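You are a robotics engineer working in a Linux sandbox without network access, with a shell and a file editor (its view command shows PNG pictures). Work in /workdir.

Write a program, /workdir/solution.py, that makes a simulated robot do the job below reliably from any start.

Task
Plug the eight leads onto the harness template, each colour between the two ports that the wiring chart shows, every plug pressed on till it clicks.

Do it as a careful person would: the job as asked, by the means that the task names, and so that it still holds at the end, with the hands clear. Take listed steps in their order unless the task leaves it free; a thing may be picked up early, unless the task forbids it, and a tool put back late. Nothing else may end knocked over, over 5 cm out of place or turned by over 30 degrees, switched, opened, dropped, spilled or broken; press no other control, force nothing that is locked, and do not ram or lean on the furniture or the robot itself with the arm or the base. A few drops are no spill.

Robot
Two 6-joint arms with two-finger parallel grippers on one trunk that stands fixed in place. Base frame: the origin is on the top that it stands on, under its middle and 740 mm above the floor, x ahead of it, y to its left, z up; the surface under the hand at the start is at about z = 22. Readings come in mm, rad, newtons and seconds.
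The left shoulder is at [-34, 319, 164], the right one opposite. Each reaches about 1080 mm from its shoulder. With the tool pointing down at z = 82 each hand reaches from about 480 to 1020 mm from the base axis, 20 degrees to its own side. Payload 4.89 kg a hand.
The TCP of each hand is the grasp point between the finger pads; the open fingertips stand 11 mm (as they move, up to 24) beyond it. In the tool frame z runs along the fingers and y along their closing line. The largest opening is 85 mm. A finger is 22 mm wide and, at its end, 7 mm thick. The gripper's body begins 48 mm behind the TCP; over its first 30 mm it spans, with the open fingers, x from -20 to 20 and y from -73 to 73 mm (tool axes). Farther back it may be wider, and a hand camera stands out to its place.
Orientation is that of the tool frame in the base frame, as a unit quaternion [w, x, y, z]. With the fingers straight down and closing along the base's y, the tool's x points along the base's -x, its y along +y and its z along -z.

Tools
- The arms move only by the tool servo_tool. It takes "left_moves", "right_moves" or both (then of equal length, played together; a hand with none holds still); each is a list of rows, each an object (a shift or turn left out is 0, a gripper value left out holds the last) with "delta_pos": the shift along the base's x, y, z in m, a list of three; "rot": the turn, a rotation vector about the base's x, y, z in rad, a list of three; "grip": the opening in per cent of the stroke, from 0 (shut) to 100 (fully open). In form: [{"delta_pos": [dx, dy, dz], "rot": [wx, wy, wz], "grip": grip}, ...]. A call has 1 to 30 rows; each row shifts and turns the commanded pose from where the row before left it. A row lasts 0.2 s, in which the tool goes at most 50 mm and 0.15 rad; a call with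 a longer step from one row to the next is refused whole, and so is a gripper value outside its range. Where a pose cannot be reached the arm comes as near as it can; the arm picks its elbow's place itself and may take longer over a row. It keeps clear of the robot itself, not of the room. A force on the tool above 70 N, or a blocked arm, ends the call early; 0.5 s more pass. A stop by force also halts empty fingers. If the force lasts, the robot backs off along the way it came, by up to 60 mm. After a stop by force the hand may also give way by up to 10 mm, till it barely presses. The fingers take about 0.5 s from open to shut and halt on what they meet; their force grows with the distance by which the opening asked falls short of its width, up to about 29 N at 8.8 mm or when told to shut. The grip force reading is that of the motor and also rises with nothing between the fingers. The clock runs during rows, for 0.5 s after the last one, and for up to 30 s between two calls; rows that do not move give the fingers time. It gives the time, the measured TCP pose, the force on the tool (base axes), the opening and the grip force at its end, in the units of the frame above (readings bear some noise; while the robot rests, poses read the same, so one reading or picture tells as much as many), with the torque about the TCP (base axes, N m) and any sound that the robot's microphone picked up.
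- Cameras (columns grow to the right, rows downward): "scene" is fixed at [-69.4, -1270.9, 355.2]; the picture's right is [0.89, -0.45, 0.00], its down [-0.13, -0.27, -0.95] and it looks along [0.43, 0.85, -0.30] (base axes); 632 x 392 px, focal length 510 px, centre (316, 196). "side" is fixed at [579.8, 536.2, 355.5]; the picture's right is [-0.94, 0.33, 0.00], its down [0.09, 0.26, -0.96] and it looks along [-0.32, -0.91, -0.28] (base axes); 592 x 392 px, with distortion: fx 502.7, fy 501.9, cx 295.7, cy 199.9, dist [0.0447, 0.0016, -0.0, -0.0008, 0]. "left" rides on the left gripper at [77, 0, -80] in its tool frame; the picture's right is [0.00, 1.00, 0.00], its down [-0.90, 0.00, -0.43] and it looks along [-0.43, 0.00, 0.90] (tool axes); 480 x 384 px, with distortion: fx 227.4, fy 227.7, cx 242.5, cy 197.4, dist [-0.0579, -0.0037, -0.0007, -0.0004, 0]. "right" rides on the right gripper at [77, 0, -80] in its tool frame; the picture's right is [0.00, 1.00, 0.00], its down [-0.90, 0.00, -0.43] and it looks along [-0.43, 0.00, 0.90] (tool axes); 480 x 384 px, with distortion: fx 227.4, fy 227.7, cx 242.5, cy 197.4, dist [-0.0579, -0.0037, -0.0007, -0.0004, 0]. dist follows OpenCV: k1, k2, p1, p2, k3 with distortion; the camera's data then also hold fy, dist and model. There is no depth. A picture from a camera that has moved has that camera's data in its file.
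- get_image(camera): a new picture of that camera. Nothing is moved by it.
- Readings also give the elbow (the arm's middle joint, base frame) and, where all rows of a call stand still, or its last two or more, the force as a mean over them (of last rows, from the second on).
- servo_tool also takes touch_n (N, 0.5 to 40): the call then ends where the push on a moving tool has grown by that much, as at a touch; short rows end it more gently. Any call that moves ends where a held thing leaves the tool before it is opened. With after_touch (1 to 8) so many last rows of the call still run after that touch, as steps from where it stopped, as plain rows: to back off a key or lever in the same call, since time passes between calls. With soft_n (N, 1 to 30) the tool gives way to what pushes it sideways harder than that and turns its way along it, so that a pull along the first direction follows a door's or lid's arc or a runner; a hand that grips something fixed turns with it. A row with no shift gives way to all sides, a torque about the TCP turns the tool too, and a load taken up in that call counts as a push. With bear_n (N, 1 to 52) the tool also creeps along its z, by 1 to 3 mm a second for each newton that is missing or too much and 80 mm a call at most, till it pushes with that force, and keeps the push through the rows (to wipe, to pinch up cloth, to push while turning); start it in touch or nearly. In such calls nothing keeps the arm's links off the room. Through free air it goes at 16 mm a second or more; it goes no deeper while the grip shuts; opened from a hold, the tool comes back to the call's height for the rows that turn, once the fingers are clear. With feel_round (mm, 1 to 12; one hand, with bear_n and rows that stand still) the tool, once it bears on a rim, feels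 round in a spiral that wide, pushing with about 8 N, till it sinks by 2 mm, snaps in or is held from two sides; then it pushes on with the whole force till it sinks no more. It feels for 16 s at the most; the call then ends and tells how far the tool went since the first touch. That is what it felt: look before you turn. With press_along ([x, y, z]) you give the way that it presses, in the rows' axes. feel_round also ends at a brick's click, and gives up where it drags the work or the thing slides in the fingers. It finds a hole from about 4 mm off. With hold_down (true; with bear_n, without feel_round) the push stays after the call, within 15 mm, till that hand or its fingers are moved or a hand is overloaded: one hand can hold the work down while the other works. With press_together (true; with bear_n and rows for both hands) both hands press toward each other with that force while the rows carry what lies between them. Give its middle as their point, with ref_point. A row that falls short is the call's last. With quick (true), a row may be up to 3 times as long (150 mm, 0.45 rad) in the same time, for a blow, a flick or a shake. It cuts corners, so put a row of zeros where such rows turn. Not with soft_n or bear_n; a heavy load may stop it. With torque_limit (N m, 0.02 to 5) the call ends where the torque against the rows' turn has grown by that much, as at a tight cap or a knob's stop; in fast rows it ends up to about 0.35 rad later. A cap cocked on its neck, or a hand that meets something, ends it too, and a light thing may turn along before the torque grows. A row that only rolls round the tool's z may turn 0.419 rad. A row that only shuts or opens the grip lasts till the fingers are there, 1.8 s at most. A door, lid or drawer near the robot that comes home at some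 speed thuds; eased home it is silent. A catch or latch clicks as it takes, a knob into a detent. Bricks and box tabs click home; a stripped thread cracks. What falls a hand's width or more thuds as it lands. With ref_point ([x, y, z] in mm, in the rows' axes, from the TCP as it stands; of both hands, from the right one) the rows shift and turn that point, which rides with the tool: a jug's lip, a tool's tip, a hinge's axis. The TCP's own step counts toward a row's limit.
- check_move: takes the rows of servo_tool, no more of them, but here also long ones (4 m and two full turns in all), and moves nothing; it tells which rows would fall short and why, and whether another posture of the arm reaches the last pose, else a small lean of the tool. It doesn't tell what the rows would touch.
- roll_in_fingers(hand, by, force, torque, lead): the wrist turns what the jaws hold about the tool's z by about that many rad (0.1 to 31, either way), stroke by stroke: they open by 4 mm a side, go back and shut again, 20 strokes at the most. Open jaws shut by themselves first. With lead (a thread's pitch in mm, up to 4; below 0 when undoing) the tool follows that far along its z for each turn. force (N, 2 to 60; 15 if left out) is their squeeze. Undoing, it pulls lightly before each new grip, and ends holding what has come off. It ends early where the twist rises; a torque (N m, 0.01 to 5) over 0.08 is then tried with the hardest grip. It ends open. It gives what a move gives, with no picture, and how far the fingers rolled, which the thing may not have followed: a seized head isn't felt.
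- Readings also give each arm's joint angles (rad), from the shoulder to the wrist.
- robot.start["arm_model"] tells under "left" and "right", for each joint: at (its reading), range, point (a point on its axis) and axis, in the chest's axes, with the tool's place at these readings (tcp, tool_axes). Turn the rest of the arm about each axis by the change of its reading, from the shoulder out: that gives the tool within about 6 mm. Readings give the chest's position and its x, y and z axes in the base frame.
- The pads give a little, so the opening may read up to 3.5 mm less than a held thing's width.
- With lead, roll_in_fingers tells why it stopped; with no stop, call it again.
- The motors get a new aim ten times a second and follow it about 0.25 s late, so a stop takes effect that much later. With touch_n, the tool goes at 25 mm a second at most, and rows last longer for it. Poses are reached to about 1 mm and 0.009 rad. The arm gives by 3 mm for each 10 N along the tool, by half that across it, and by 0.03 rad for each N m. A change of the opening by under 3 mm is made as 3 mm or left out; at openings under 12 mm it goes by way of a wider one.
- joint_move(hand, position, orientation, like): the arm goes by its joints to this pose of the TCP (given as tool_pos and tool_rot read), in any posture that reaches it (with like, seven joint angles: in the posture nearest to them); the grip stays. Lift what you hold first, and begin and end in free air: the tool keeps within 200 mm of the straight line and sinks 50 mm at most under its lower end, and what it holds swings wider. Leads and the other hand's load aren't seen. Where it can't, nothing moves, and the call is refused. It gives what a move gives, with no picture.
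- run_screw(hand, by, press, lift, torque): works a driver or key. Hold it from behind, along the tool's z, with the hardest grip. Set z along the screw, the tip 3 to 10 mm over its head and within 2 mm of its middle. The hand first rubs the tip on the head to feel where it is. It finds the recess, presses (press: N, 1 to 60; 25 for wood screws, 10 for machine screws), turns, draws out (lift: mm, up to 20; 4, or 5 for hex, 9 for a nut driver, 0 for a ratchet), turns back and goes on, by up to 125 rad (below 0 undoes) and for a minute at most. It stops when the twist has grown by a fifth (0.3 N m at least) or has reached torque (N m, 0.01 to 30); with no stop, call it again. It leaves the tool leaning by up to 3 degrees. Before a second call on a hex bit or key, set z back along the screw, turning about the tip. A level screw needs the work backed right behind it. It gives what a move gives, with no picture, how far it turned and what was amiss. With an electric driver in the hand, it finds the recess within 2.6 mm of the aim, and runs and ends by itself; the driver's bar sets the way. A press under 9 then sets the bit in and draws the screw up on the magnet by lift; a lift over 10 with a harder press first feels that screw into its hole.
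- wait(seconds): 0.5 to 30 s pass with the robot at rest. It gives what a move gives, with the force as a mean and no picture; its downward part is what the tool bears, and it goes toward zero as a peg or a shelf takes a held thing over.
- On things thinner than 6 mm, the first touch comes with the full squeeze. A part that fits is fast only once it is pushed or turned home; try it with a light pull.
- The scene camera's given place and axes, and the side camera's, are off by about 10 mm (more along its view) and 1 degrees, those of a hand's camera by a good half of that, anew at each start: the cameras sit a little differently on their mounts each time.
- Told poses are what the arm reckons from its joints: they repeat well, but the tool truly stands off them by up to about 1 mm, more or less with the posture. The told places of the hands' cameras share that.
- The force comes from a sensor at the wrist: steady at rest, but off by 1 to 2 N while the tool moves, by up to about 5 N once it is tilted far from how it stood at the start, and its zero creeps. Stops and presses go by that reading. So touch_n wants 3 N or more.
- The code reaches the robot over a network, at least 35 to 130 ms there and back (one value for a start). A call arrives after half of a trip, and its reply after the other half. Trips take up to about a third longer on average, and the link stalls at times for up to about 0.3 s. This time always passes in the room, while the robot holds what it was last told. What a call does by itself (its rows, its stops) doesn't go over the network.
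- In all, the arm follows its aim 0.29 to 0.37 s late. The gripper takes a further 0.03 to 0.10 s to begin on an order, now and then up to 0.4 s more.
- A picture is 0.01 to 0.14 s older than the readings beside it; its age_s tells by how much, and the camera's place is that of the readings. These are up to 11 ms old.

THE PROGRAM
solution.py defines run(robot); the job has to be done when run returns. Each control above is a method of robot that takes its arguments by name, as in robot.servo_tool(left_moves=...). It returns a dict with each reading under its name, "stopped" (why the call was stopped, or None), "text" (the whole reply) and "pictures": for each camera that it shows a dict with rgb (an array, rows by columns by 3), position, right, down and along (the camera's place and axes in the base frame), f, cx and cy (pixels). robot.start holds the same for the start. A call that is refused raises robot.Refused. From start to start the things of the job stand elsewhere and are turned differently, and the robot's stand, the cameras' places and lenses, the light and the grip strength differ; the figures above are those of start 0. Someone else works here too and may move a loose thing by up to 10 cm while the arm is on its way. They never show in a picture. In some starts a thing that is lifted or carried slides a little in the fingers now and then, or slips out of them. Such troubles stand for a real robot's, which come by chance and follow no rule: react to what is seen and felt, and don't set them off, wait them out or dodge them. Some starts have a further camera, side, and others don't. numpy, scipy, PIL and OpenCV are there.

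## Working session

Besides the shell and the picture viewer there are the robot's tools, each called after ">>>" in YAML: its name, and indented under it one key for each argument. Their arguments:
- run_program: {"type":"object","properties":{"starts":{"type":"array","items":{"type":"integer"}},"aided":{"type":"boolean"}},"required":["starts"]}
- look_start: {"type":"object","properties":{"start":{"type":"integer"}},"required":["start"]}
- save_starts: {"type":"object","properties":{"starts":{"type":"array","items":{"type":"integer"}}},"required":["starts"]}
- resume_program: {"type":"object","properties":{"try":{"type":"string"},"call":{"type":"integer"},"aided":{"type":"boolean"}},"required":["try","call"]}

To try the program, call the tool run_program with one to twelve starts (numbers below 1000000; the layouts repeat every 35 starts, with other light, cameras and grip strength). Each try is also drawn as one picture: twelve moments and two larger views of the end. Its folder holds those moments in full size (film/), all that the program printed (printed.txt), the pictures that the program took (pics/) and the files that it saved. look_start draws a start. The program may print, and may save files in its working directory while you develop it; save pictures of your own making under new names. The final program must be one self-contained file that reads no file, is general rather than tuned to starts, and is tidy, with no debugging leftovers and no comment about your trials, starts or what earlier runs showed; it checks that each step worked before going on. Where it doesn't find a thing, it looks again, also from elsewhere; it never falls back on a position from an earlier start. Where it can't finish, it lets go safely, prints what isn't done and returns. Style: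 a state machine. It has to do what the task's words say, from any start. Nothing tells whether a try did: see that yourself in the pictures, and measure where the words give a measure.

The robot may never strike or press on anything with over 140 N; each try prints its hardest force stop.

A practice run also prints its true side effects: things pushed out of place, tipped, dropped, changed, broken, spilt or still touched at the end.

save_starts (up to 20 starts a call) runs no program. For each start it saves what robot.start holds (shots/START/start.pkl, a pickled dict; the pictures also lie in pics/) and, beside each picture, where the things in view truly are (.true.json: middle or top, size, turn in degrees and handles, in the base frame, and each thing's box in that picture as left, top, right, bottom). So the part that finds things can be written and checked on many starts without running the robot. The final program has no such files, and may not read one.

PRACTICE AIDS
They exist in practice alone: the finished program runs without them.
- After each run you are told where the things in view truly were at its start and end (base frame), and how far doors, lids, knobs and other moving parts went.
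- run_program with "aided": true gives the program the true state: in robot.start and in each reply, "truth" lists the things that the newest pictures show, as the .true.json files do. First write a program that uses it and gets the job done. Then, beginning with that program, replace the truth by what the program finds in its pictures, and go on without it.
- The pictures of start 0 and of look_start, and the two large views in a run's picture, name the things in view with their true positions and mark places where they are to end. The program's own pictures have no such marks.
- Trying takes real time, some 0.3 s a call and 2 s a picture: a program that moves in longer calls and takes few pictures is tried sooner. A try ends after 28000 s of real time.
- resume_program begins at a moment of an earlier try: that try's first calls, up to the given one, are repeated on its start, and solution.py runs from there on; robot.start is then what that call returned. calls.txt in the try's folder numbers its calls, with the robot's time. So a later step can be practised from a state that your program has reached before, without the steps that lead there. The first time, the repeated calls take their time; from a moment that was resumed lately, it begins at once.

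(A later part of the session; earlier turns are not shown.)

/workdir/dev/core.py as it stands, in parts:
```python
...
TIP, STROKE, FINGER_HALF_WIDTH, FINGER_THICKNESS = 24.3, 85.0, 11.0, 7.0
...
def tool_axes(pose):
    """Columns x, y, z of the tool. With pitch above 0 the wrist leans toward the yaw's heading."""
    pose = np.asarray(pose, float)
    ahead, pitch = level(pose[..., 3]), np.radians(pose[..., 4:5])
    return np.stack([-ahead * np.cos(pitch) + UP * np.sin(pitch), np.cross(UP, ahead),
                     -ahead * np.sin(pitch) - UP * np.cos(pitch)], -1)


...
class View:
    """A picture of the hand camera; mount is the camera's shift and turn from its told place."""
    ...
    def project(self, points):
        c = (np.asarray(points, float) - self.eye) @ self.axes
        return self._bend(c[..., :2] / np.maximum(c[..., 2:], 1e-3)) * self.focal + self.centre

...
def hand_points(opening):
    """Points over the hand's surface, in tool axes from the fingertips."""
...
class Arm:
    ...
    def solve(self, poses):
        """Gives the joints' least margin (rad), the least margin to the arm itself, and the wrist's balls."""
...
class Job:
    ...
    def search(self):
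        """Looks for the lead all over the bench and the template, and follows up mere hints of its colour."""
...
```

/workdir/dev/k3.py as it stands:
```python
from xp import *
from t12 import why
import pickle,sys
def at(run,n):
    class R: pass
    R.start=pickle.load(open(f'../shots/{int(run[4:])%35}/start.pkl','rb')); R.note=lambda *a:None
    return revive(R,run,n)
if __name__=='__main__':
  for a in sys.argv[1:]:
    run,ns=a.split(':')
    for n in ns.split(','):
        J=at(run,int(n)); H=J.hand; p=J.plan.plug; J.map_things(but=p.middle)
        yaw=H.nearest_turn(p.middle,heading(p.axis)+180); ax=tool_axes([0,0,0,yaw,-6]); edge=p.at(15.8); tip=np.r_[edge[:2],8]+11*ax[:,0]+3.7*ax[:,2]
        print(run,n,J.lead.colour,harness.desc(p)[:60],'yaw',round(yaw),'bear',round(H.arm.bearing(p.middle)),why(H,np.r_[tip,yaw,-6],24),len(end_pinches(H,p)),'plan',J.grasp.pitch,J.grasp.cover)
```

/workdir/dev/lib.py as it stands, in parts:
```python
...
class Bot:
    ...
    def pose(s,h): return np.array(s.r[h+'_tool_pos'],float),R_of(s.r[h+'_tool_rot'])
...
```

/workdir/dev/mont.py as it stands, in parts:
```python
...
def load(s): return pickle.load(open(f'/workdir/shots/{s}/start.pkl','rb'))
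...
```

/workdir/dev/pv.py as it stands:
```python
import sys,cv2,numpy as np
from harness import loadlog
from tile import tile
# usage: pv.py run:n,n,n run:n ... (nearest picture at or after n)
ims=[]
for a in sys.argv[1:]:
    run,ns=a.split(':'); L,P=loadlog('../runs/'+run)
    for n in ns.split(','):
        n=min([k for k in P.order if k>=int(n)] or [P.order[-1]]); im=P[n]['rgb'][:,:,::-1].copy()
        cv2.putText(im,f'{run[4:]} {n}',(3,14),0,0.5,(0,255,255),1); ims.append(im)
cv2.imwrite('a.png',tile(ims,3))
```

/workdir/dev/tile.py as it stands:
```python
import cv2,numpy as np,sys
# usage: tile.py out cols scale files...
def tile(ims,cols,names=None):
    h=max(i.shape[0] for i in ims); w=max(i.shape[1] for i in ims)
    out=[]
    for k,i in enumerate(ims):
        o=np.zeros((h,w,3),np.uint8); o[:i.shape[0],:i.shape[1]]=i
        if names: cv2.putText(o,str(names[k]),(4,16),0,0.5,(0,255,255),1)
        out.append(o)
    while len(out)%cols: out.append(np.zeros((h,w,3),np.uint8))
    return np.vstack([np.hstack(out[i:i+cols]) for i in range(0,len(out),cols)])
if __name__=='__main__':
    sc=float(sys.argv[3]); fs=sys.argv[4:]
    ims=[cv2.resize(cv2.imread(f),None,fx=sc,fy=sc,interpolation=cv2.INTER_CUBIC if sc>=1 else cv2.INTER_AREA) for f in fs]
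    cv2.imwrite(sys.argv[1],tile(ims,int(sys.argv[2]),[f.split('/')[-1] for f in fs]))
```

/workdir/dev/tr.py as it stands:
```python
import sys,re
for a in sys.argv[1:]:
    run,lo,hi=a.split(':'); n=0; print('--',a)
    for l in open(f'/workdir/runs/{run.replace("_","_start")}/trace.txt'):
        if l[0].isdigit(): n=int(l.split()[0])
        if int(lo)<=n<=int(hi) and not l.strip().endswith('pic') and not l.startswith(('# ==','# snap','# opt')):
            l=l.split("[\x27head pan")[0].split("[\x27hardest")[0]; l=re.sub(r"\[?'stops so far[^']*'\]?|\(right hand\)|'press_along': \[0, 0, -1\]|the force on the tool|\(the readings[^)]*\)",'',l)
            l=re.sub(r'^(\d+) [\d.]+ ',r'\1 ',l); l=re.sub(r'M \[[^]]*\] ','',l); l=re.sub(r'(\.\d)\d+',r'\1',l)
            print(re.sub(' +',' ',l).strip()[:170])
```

```bash
cd /workdir/dev; python tr.py 027_81:975:1018; cat hv.py; python st1.py 027 71 73 78 80 83 85 86
```

```text
-- 027_81:975:1018
975 3 [294.8, -60.1, 60.5] F [-2.4, 1.1, 1.5] op 26.4 0.0
976 5 [323.6, 16.4, 112.4] F [-0.5, -0.7, 0.7] op 85.1 0.1
978 4 [364.0, 51.5, 70.7] F [1.3, -0.3, 0.6] op 85.1 0.0
980 4 [226.7, 33.7, 81.5] F [0.4, -0.1, 0.9] op 85.1 0.0
982 5 [371.3, -4.5, 57.2] F [-0.7, -0.4, 1.8] op 85.1 0.1
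# exam green [302.7 -44.9 11. ] [302. -44.2 12. ] t0 top72 stub-118/0 m0.7 [(341, 0), (495, 89), (522, 91)]
# plan green grasp [ 302. -44.2 5. -117.9 -0.4] op 30.0 beta -0.0 stub 0.0 cost 0.1 port switch out yaw 149.5 astray -55.0 cost 2.8 spot None
984 28 [302.0, -43.8, 65.1] F [-1.1, 0.0, 1.2] op 29.7 0.0
985 8 {'touch_n': 6} [302.1, -44.1, 39.9] F [-0.4, 0.1, 1.6] op 29.7 0.1 stopped in row 8 : TOUCH
# !! PICK green the fingers met something on their way down
987 1 [302.1, -43.9, 39.9] F [-0.7, 0.1, 1.4] op 37.6 0.0
988 9 [301.6, -44.2, 124.2] F [0.3, 0.0, 1.1] op 37.6 0.0
989 3 [269.9, -103.8, 112.2] F [-1.3, 0.1, 1.7] op 84.7 0.1
991 5 [302.0, -157.5, 70.7] F [-2.5, 1.0, 2.0] op 84.7 0.0
993 3 [362.9, -107.8, 81.3] F [-1.4, -0.1, 1.3] op 84.7 0.0
995 5 [200.7, -74.8, 81.7] F [-1.0, 0.3, 1.4] op 84.7 0.1
# exam green [283.1 -39.8 11. ] [284. -39. 8.9] t90 top167 stub-103/-4 m0.8 [(315, 90), (508, 2), (540, 91)]
# plan green grasp [270. -35.8 3.2 -12.7 -5.8] op 30.0 beta 65.8 stub -93.9 cost 0.6 aside [218.7 -30.9 25.4 2. 65.8] 50.9
997 13 [266.6, -35.5, 63.0] F [-1.1, -0.1, 1.1] op 29.9 0.1
998 8 {'touch_n': 6} [267.5, -35.4, 26.8] F [-0.8, -1.3, 1.8] op 30.4 0.2
999 1 [267.5, -35.5, 27.1] F [-0.8, -1.1, 2.0] op 0.0 24.7
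# !! PICK green the fingers are empty
1002 1 [267.5, -35.3, 26.9] F [-0.3, 0.0, 2.0] op 26.0 0.0
1003 10 [267.3, -35.1, 123.6] F [-0.3, -0.9, 1.4] op 26.0 0.1
1004 3 [344.3, -53.3, 112.6] F [-0.3, -0.9, 0.9] op 84.7 0.0
1006 4 [402.3, -69.7, 70.7] F [0.3, -0.6, 1.2] op 84.7 0.0
1008 4 [374.4, 33.2, 88.6] F [0.0, 0.2, 0.6] op 85.1 0.0
1010 5 [326.0, -111.3, 57.1] F [-0.9, 0.3, 1.0] op 85.1 0.1
# exam green [287.8 -34. 11. ] [288.1 -33.3 9. ] t90 top175 stub-95/7 m0.8 [(294, 90), (295, 91), (443, 92)]
# plan green grasp [273.8 -32.1 3.2 -4.8 -6. ] op 30.0 beta 66.0 stub -83.0 cost 3.6 aside [236.7 -29.6 25.5 1. 66. ] 53.7
1012 5 [271.5, -32.0, 61.7] F [-1.1, 0.0, 1.0] op 30.4 0.0
1013 7 {'touch_n': 6} [271.8, -32.1, 28.1] F [-0.9, -0.8, 1.9] op 30.4 0.4
1014 1 [271.8, -32.2, 28.1] F [-1.1, -0.8, 2.3] op 0.0 24.7
# !! PICK green the fingers are empty
1017 1 [271.8, -32.2, 28.1] F [-1.2, -0.2, 2.3] op 26.0 0.0
1018 10 [271.5, -32.2, 124.5] F [-0.3, 0.0, 1.3] op 26.0 0.2
import sys,cv2,numpy as np,core
from core import *
from harness import loadlog
from tile import tile
# usage: hv.py tag run:n,n  -> held plug with expected outline (snap at or before n)
tag=sys.argv[1]; ims=[]
for a in sys.argv[2:]:
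    run,ns=a.split(':'); L,P=loadlog('../runs/'+run.replace('_','_start'))
    mount=[e[2][1] for e in L if e[0]=='cal'][0]
    for n in ns.split(','):
      for t in tag.split(','):
        e=[e for e in L if e[0]=='snap' and e[2][0]==t and e[1]<=int(n)][-1]; g=e[2][3]; p=P[e[2][2]]; v=View(p,mount)
        w,x,y,z=p['state']['right_tool_rot']; ax=Rotation.from_quat([x,y,z,w]).as_matrix(); tip=np.array(p['state']['right_tool_pos'])+TIP*ax[:,2]
        up=tool_axes([0,0,0,0,g.pitch]); A=ax@up.T; m=tip+ax@g.mouth
        c=v.project(m+A@UP*10); s=4.0
        im=cv2.warpAffine(p['rgb'][:,:,::-1].copy(),np.array([[s,0,120-s*c[0]],[0,s,150-s*c[1]]]),(240,300),flags=cv2.INTER_CUBIC)
        for h,r in ((0,7),(4,8),(20,8)):
            q=(v.project(m+(level(np.arange(0,360,15.))*r+UP*h)@A.T)-c)*s+[120,150]
            for k in q: cv2.circle(im,tuple(int(round(u)) for u in k),1,(0,255,255),-1)
        cv2.putText(im,f'{run[4:]} {e[1]} {t[:4]} b{g.pitch:.0f}',(3,14),0,0.5,(0,255,255),1); ims.append(im)
cv2.imwrite('a.png',tile(ims,6))
== 027_start71 577
   yellow@210 S [0] LAY(8,[]) OK L21 [66a] y0.18 - L8 - [67a] S [0] OK
== 027_start73 728
   red@37 S S [-15] LAY(8,[array([197.8,) OK L61 [0x] L72 [50a] !SET_:caught@114 T51 [0x] L87 [57a] !SET_:caught@161 L24 [64a] !PICK:empty@176 L44 [65a] !SET_:empty@197 S [-0] !!!FORCE70@225 OK
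   yellow@281 S [0] LAY(8,[]) OK y0.14 H - [55x] y0.13 L8 - [66a] y0.14 S [-0] OK
== 027_start78 593
   yellow@188 S [15] LAY(8,[]) OK L16 [67a] T38 [-0x] y0.15 - S [-0] OK
== 027_start80 758
   yellow@378 S [-0] LAY(8,[]) OK y0.62 [0x] L-14 [64a] !PICK:fingers@445 L-11 [67a] !PICK:empty@460 L-14 [0x] L-4 [65a] y0.2 - S [0] OK
   orange@555 S [15] LAY(8,[]) OK L7 [0x] y0.06 - L8 - [59a] S [-0] OK
== 027_start83 607
== 027_start85 558
   red@88 S [-15] LAY(8,[]) OK y0.17 H - - [55x] L52 [50a] L77 [-25] OK
== 027_start86 1252
   blue@41 S S [-0] LAY(7,[array([) !LAY_:caught@64 L25 S [20a] !PICK:caught@90 S [-0] LAY(8,[]) OK L38 [59a] S [0] OK
   red@170 L-9 S [15x] S [0] LAY(8,[]) !LAY_:caught@211 y0.08 S [-15] LAY(8,[]) !LAY_:caught@240 y0.0 S [-15] LAY(8,[]) !LAY_:caught@268 y0.0 S [-15] LAY(8,[]) !LAY_:caught@296 y0.0 T25 [0x]
   red@332 y0.0 S [15] LAY(8,[]) !LAY_:caught@354
   red@491 y0.02 S [15] LAY(8,[]) !LAY_:caught@513
   green@519 S [-0] LAY(8,[]) OK L11 [0x] !SET_:caught@565 L64 [50a] S [-0] OK
   white@707 S [-0] LAY(8,[]) OK L46 [0x] L87 [65a] L7 [58a] S [-15] OK
   yellow@831 L-3 L-7 [65a] S [-0] LAY(8,[]) OK y0.61 [0x] !SET_:caught@916 L41 [0x] L35 [66a] !PICK:empty@959 y0.16 - - - - y0.18 !SEAR:at@1018 y0.21 - y0.2 !SEAR:at@1057
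```

```bash
cd /workdir/dev; python hv.py gripped,set 027_79:78,449 ; cp a.png b.png; python pv.py 027_start81:981,986,996,1000,1011,1015 027_start79:78,449,371
```

```text
(no output)
```

View /workdir/dev/a.png

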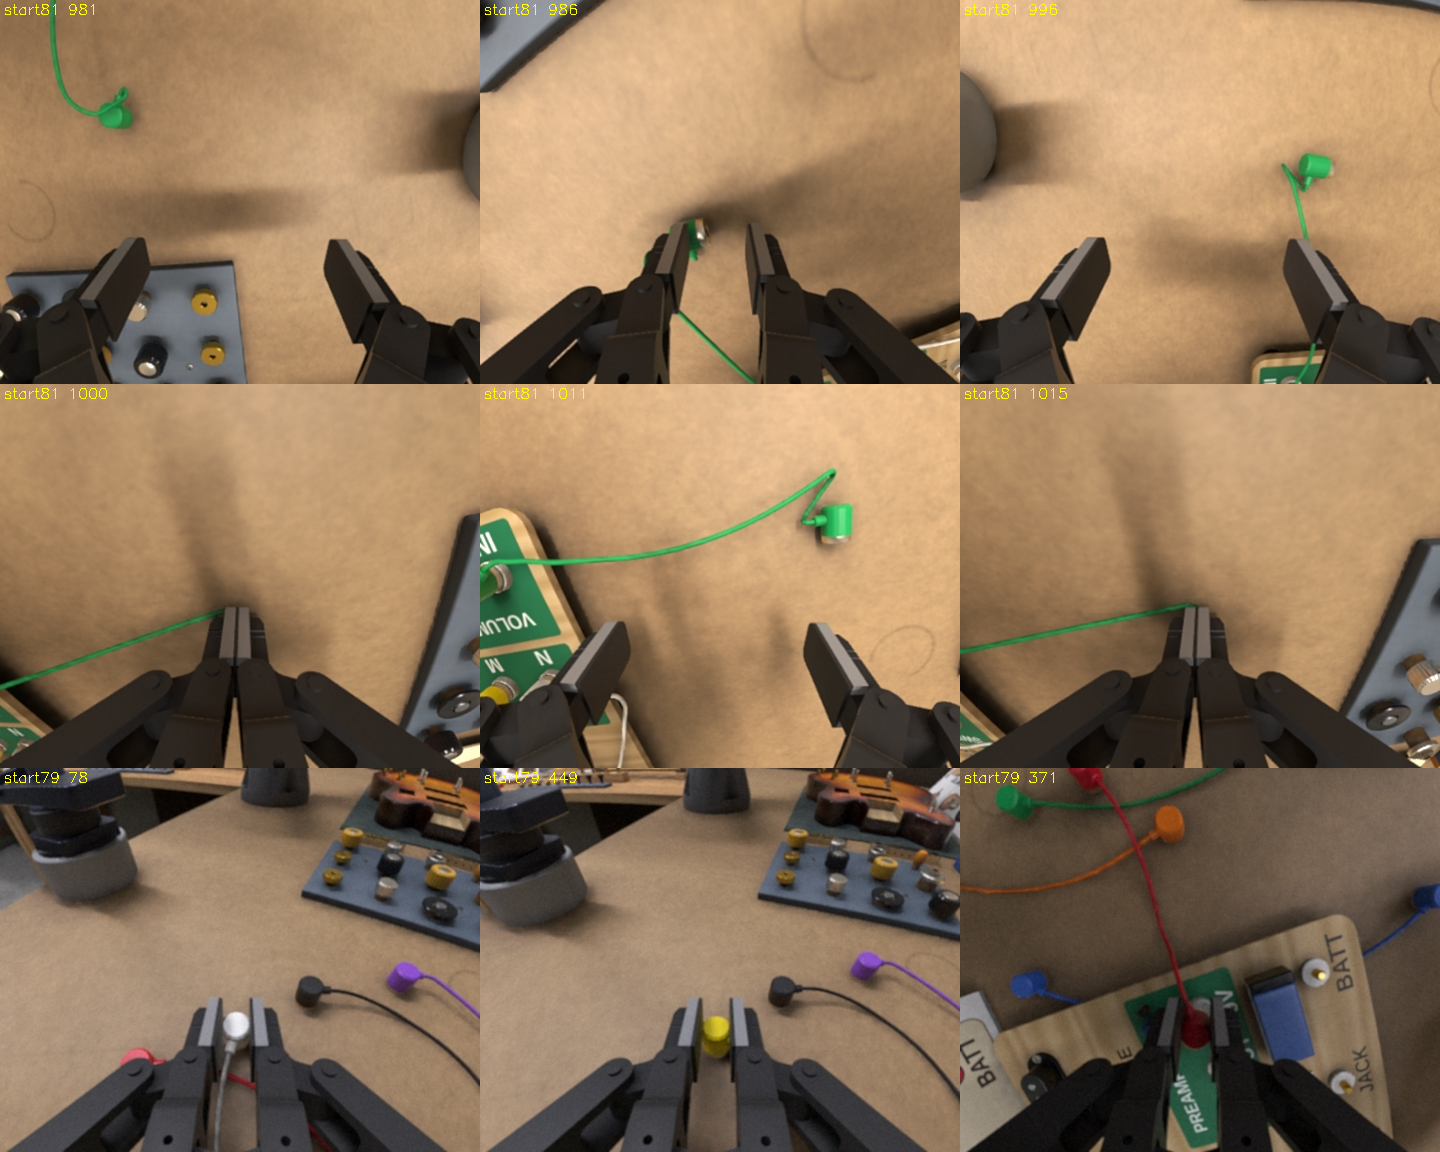

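View /workdir/dev/b.png

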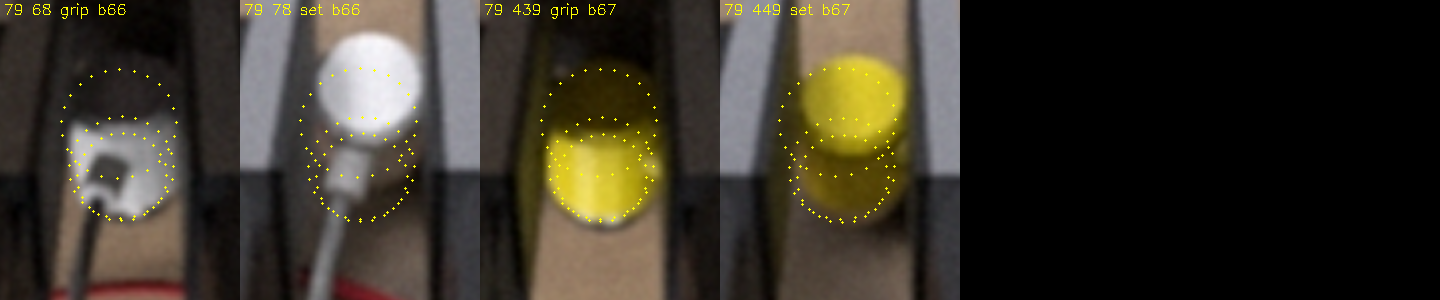

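```bash
cd /workdir/runs; grep -H "passed its limit" */trace.txt | sed -E "s/\/trace.txt//; s/M \[[^]]*\] //; s/'press_along': \[0, 0, -1\]//; s/\(right hand\)//; s/the force on the tool//; s/\['.*//" | cut -c1-200; for r in 017 018 027; do echo $r bear9 $(cat ${r}_*/trace.txt | grep -c "'bear_n': 9") feel $(cat ${r}_*/trace.txt | grep -c "feel_round"); done; grep -h "passed its limit" 027_start79/trace.txt | head -2
```

```text
015_start0:310 570.8 4 {'bear_n': 32, } [351.0, -353.6, 71.1] F [-7.41, 1.08, 23.55] op 0.0 23.4 stopped in row 2 :  passed its limit at 70 N (the readings are from after the stop) 
015_start13:673 1206.2 4 {'bear_n': 32, } [276.4, -228.8, 70.8] F [-4.1, -1.98, 24.69] op 0.0 25.7 stopped in row 3 :  passed its limit at 86 N (the readings are from after the stop) 
015_start18:498 1010.2 4 {'bear_n': 32, } [277.2, -313.3, 73.5] F [-7.41, -0.65, 26.57] op 0.0 29.9 stopped in row 4 :  passed its limit at 70 N (the readings are from after the stop) 
017_start47:648 1308.1 1  [352.7, -458.2, 71.1] F [-0.1, 0.7, 3.1] op 0.0 28.0 stopped in row 1 :  passed its limit at 70 N (the readings are from after the stop) 
017_start47:# !! PRESS orange stopped in row 1 :  passed its limit at 70 N (the readings are from after the stop); the commanded pose is now the me
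017_start51:109 163.0 3  [350.8, -540.4, 71.8] F [1.0, 0.5, 1.2] op 0.0 31.8 stopped in row 1 :  passed its limit at 70 N (the readings are from after the stop) 
017_start51:# !! PRESS red stopped in row 1 :  passed its limit at 70 N (the readings are from after the stop); the commanded pose is now the me
017_start51:363 637.7 3  [276.9, -229.6, 58.3] F [0.1, 2.0, 1.4] op 0.0 32.6 stopped in row 2 :  passed its limit at 99 N (the readings are from after the stop) 
017_start51:# !! PRESS green stopped in row 2 :  passed its limit at 99 N (the readings are from after the stop); the commanded pose is now the me
017_start52:527 970.3 1  [285.9, -244.8, 53.7] F [-1.54, -1.0, 5.53] op 16.5 0.1 stopped in row 1 :  passed its limit at 127 N (the readings are from after the stop) 
017_start54:785 1558.8 1  [345.8, -242.7, 59.7] F [-1.44, -0.54, 6.42] op 17.6 33.7 stopped in row 1 :  passed its limit at 70 N (the readings are from after the stop) 
018_start46:705 1187.8 2 {'touch_n': 7} [420.0, -657.7, 32.0] F [0.7, 0.9, 5.3] op 16.3 30.6 stopped in row 1 :  passed its limit at 70 N (the readings are from after the stop) 
018_start46:# !! PICK orange stopped in row 1 :  passed its limit at 70 N (the readings are from after the stop); the commanded pose is now the me
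018_start47:173 342.7 2  [433.0, -509.5, 77.7] F [-0.1, 0.9, 4.4] op 0.0 30.7 stopped in row 2 :  passed its limit at 111 N (the readings are from after the stop) 
018_start47:180 354.6 2  [432.3, -509.2, 78.0] F [0.2, 0.8, 3.0] op 0.0 30.4 stopped in row 2 :  passed its limit at 70 N (the readings are from after the stop) 
018_start47:381 720.8 2  [428.3, -508.8, 69.9] F [-0.5, -0.3, 2.7] op 0.0 29.7 stopped in row 1 :  passed its limit at 70 N (the readings are from after the stop) 
018_start47:758 1478.4 11  [432.2, -302.8, 69.3] F [-15.9, 13.0, -6.0] op 79.0 0.1 stopped in row 11 :  passed its limit at 94 N (the readings are from after the stop) 
018_start47:# !! LOCATE black stopped in row 11 :  passed its limit at 94 N (the readings are from after the stop); the commanded pose is now the m
020_start46:5 564.6 3 {'bear_n': 32, 'feel_round': 4, } [284.0, -386.6, 58.4] F [1.2, 0.75, 9.58] op 14.8 30.7 stopped in row 3 :  passed its limit at 101 N (the readings are from after the stop) 
027_start73:225 400.9 3 {'bear_n': 32.0, 'feel_round': 4, } [354.6, -537.0, 65.0] F [-0.76, 0.49, 8.6] op 16.1 33.1 stopped in row 3 :  passed its limit at 70 N (the readings are from after the stop) 
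027_start79:77 153.1 9 {'bear_n': 9, } [258.6, -109.3, 35.1] F [-3.6, -1.2, -3.0] op 15.6 36.4 stopped in row 9 :  passed its limit at 104 N (the readings are from after the stop) 
027_start79:215 455.3 3 {'bear_n': 32.0, 'feel_round': 4, } [424.7, -271.8, 52.5] F [-1.68, -0.12, 6.25] op 16.1 37.1 stopped in row 3 :  passed its limit at 70 N (the readings are from after the stop
027_start79:370 751.5 3 {'bear_n': 32.0, 'feel_round': 4, } [352.1, -542.4, 65.3] F [-0.07, 1.08, 2.48] op 16.1 36.3 stopped in row 3 :  passed its limit at 70 N (the readings are from after the stop)
027_start79:448 924.6 9 {'bear_n': 9, } [254.0, -105.8, 37.6] F [-3.5, 1.4, -3.2] op 16.1 36.9 stopped in row 3 :  passed its limit at 121 N (the readings are from after the stop) 
017 bear9 0 feel 199
018 bear9 0 feel 113
027 bear9 59 feel 220
77 153.1 9 {'bear_n': 9, 'press_along': [0, 0, -1]} [258.6, -109.3, 35.1] F [-3.6, -1.2, -3.0] M [0.33, -0.07, -0.48] op 15.6 36.4 stopped in row 9 (right hand): the force on the tool passed its limit at 104 N (the readings are from after the stop) ['stops so far: 1, the hardest at 104 N']
215 455.3 3 {'bear_n': 32.0, 'feel_round': 4, 'press_along': [0, 0, -1]} [424.7, -271.8, 52.5] F [-1.68, -0.12, 6.25] M [0.24, -0.33, -0.21] op 16.1 37.1 stopped in row 3 (right hand): the force on the tool passed its limit at 70 N (the readings are from after the stop) ['the right tool went since the first touch: [0.0, -0.4, 0.1]', 'stops so far: 2, the hardest at 104 N']
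```

```bash
cd /workdir/dev; python tr.py 027_86:196:214 027_86:232:242; python pv.py 027_start86:186,208,211,240,268,296
```

```text
-- 027_86:196:214
196 1 [366.5, -132.2, 40.9] F [-0.6, 0.8, 0.6] op 26.4 0.0
197 3 [366.2, -132.2, 73.5] F [-1.0, 0.2, -0.2] op 26.4 0.1
198 6 [253.1, -126.8, 112.5] F [-0.1, -0.2, 0.1] op 84.8 0.1
200 2 [260.9, -110.8, 88.1] F [-0.1, -0.1, 0.4] op 84.8 0.0
202 4 [325.8, -128.4, 82.8] F [-0.2, -0.1, 0.2] op 84.8 0.1
204 4 [386.6, -34.1, 64.0] F [-0.4, 0.1, 0.0] op 84.8 0.0
# exam red [ 378.8 -131.8 11. ] [ 378. -132.3 11.6] t0 top58 stub-133/0 m0.9 [(79, 0), (310, 91), (322, 90)]
# plan red grasp [ 378. -132.4 4.6 66.5 0.3] op 30.0 beta 0.0 stub 160.0 cost 0.7 port preamp 9v yaw -212.9 astray 25.0 cost 3.5 spot [ 444.7 -632.6 0. ]
206 10 [378.2, -133.0, 64.5] F [-0.1, 0.0, 0.0] op 30.0 0.2
207 8 {'touch_n': 6} [377.9, -132.2, 29.0] F [-0.2, 0.1, 0.1] op 30.0 0.0
208 1 [377.9, -132.2, 29.0] F [-0.1, 0.0, 0.2] op 16.1 34.0
210 2 {'touch_n': 7} [374.7, -137.2, 69.4] F [0.5, 0.4, -0.3] op 16.1 33.3
# layout 8 []
211 6 {'touch_n': 7} [372.7, -139.3, 121.8] F [-2.7, -0.7, -2.8] op 16.1 34.0 stopped in row 2 : TOUCH
# !! LAY_OUT red the cord is caught
# setting [ 378. -132.3 5. 80.2 0. ] False lean 0.0 from (array([ 378. , -132.3, 11.6]), array([ 351. , -179.5, 0. ]))
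213 2 {'touch_n': 7} [378.7, -132.0, 50.0] F [-0.4, 0.5, 0.4] op 16.1 33.9
214 9 {'touch_n': 3} [379.3, -131.4, 30.7] F [-0.5, 0.2, 0.4] op 16.1 33.9 stopped in row 9 : TOUCH
# set at 1.4
-- 027_86:232:242
233 3 [403.2, -76.0, 95.4] F [-0.2, 0.3, -0.3] op 85.2 0.1
# exam red [ 380.3 -131.8 11. ] [ 380.2 -131.6 11.6] t0 top105 stub-121/0 m0.9 [(65, 0), (236, 89), (306, 91)]
# plan red grasp [ 374.1 -136.5 7.5 -141.2 -15.1] op 30.0 beta -15.0 stub 20.0 cost 1.1 port battery yaw -147.0 astray -25.0 cost 203.4 spot [ 189.1 -674.7 0. ]
235 19 [378.8, -132.1, 66.1] F [0.0, 0.0, 0.0] op 30.0 0.0
236 8 {'touch_n': 6} [378.9, -132.4, 30.8] F [-0.1, 0.0, 0.4] op 30.0 0.1
237 1 [379.0, -132.3, 31.0] F [0.0, -0.2, 0.9] op 16.1 33.8
239 2 {'touch_n': 7} [374.8, -136.7, 70.6] F [0.1, -0.4, -0.6] op 16.1 33.8
# layout 8 []
240 6 {'touch_n': 7} [372.0, -138.1, 117.1] F [-3.9, -1.5, -2.6] op 16.1 33.8 stopped in row 2 : TOUCH
# !! LAY_OUT red the cord is caught
# setting [ 366. -101.5 7.9 -130.9 -15. ] False lean 0.0 from (array([ 380.2, -131.6, 11.6]), array([ 342., -172., 0.]))
242 2 {'touch_n': 7} [372.7, -95.9, 52.0] F [-0.2, -0.1, -0.2] op 16.1 33.4
```

View /workdir/dev/a.png

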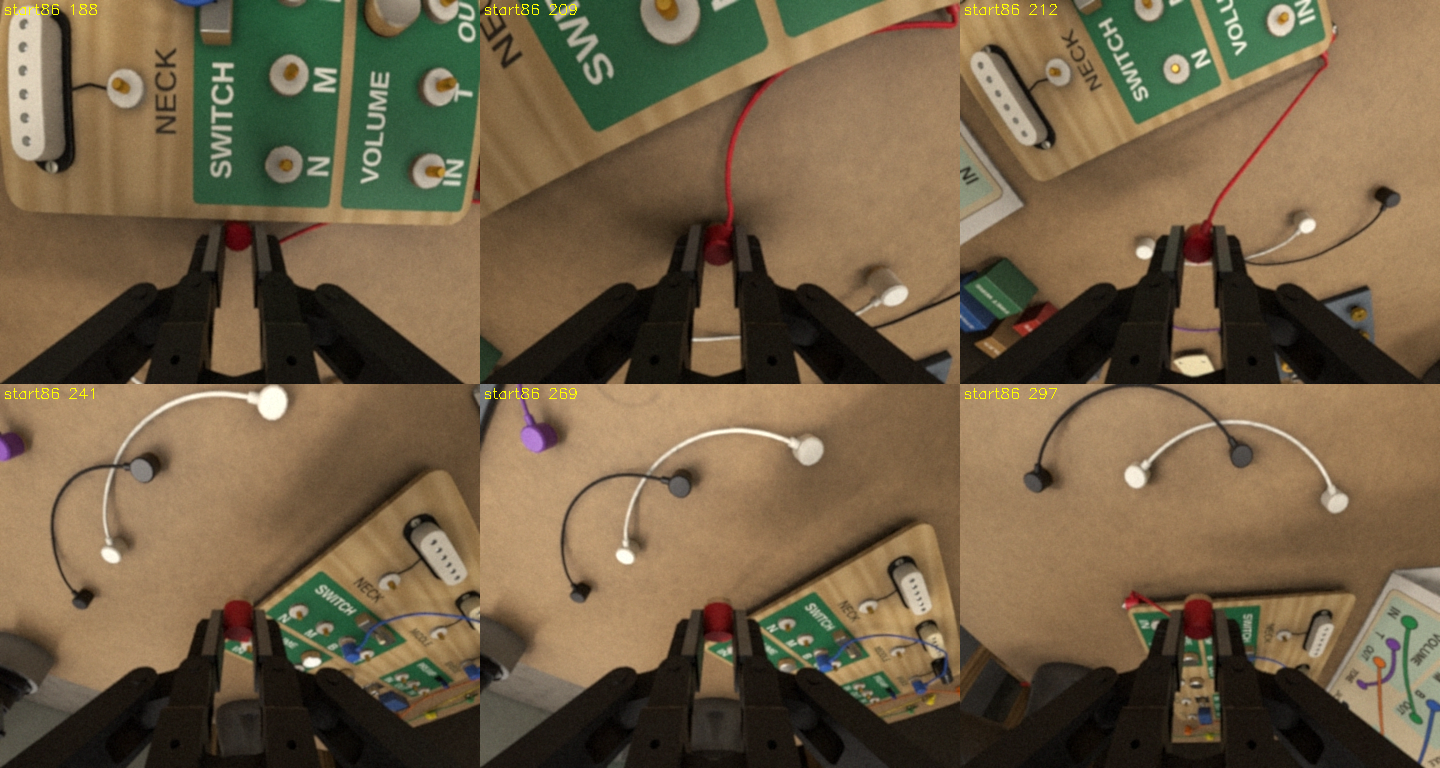

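```bash
cd /workdir/dev; cat > k12.py <<'E'
from k3 import *
import glob,re
np.set_printoptions(suppress=True,precision=0,linewidth=200)
for f in sorted(glob.glob('../runs/027_start*/trace.txt')):
    run='027_'+f.split('start')[1][:2]; out=[]
    for l in open(f):
        if l.startswith('# setting'): pose=np.array(re.search(r'\[([^]]*)\]',l)[1].split(),float)
        if l.startswith('# set at'): sa=float(l.split()[-1])
        if "'bear_n': 9" in l:
            n=int(l.split()[0]); J=at(run,n); H=J.hand
            tcp=np.array(re.search(r'\} \[([^]]*)\]',l)[1].split(','),float); pose[:3]=tcp+TIP*tool_axes(pose)[:,2]
            loc=hand_points(16); pts=pose[:3]+loc@tool_axes(pose).T; g=H.room.gap(pts,('loose','clutter')); slack,own,balls=H.arm.solve(pose[None])
            out.append('%d:p%.0f set%.1f gap%.0f@%.0f own%.0f w%.0f%s'%(n,pose[4],sa,g.min(),loc[g.argmin(),2],own[0],H.room.gap(balls,('loose','clutter')).min(),' !!!' if 'limit' in l else ''))
    print(run,' | '.join(out))
E
python k12.py
```

```text
027_71 183:p58 set0.7 gap85@-72 own11 w87 | 258:p67 set-0.3 gap68@-72 own59 w95 | 302:p67 set0.6 gap73@-72 own52 w138 | 538:p51 set3.0 gap37@-72 own21 w92
027_73 375:p67 set1.9 gap63@-72 own49 w165 | 638:p59 set1.9 gap45@-72 own9 w86
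027_74 100:p50 set3.5 gap62@-72 own22 w135 | 395:p67 set0.9 gap62@-72 own57 w161 | 660:p67 set1.3 gap56@0 own62 w231 | 713:p68 set0.7 gap130@-52 own36 w227
027_76 260:p72 set2.6 gap61@-72 own54 w107 | 335:p67 set0.7 gap69@-72 own53 w192 | 917:p67 set1.8 gap136@-72 own67 w229
027_78 87:p67 set0.6 gap65@-72 own54 w187 | 159:p66 set0.4 gap84@-72 own58 w85 | 238:p68 set0.5 gap81@-72 own58 w101
027_79 77:p66 set1.5 gap16@-140 own68 w84 !!! | 182:p65 set5.2 gap23@-72 own63 w98 | 293:p66 set0.3 gap43@-100 own60 w92 | 318:p66 set1.2 gap70@-72 own52 w141 | 448:p67 set3.8 gap17@-140 own31 w92 !!! | 525:p66 set-0.2 gap16@-140 own66 w87 | 1289:p67 set0.7 gap46@-72 own31 w93
027_80 205:p59 set0.8 gap106@-72 own68 w241 | 297:p66 set-0.7 gap18@-140 own69 w78 | 510:p66 set1.6 gap95@-72 own52 w104 | 642:p59 set0.4 gap69@-72 own12 w83 | 693:p67 set0.6 gap84@-72 own45 w113
027_81 273:p51 set0.7 gap82@-72 own12 w152 | 293:p51 set1.4 gap47@-72 own23 w120 | 338:p67 set1.2 gap84@0 own18 w300 | 369:p67 set1.5 gap68@0 own15 w276 | 418:p66 set1.3 gap102@-5 own49 w211 | 492:p52 set-1.5 gap23@-52 own8 w141 | 579:p67 set1.3 gap68@-5 own67 w232 | 948:p51 set0.2 gap93@-72 own23 w145 | 1069:p66 set1.3 gap96@-72 own59 w125 | 1116:p51 set2.3 gap89@-72 own26 w114 | 1167:p52 set0.9 gap67@-72 own16 w154
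027_82 200:p51 set1.3 gap66@-72 own22 w139 | 803:p50 set1.4 gap92@-72 own22 w101 | 863:p67 set1.5 gap64@-72 own42 w106 | 943:p57 set0.3 gap130@-72 own10 w120
027_83 93:p66 set3.1 gap30@-190 own68 w96 | 244:p51 set2.2 gap67@-72 own22 w95 | 370:p67 set1.9 gap61@-72 own26 w117 | 442:p66 set2.5 gap63@-100 own61 w105 | 564:p67 set2.3 gap15@-72 own62 w93
027_85 174:p51 set2.2 gap35@-140 own4 w96 | 250:p67 set1.5 gap74@-72 own53 w155 | 519:p51 set0.5 gap35@-72 own24 w97
027_86 140:p59 set1.3 gap82@-72 own13 w84 | 590:p50 set1.5 gap21@-72 own67 w143 | 679:p67 set2.5 gap117@-72 own66 w241 | 774:p66 set-0.0 gap27@-140 own68 w94 | 799:p58 set1.3 gap96@-72 own10 w97 | 856:p66 set-1.5 gap130@-52 own67 w234 | 1106:p58 set0.6 gap24@-100 own68 w121 | 1202:p66 set0.8 gap44@-72 own58 w100
```

```bash
cd /workdir/dev; cat > k13.py <<'E'
import pickle,cv2,numpy as np
from core import *
from tile import tile
ims=[]
for s in (0,3,5,9):
  st=pickle.load(open(f'../shots/{s}/start.pkl','rb'))
  for cam in st['pictures']:
    if cam in ('left','right'): continue
    v=View(st['pictures'][cam])
    for side in ('right','left'):
        w,x,y,z=st[side+'_tool_rot']; ax=Rotation.from_quat([x,y,z,w]).as_matrix(); tip=np.array(st[side+'_tool_pos'])+TIP*ax[:,2]
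        c=v.project(tip-130*ax[:,2]); k=3.0
        if not (0<c[0]<600 and -20<c[1]<390): continue
        im=cv2.warpAffine(np.clip(v.rgb[:,:,::-1]*1.8,0,255).astype(np.uint8),np.array([[k,0,150-k*c[0]],[0,k,240-k*c[1]]]),(300,480),flags=cv2.INTER_CUBIC)
        for p in (v.project(tip+hand_points(85)@ax.T)-c)*k+[150,240]: cv2.circle(im,(int(p[0]),int(p[1])),1,(0,255,255),-1)
        ims.append(im)
cv2.imwrite('a.png',tile(ims[:12],6))
E
python k13.py; ls ../runs/027_start79/film
```

```text
00_0s.png
01_54s.png
02_111s.png
03_249s.png
04_410s.png
05_628s.png
06_868s.png
07_1081s.png
08_1337s.png
09_1832s.png
10_2254s.png
11_2674s.png
```

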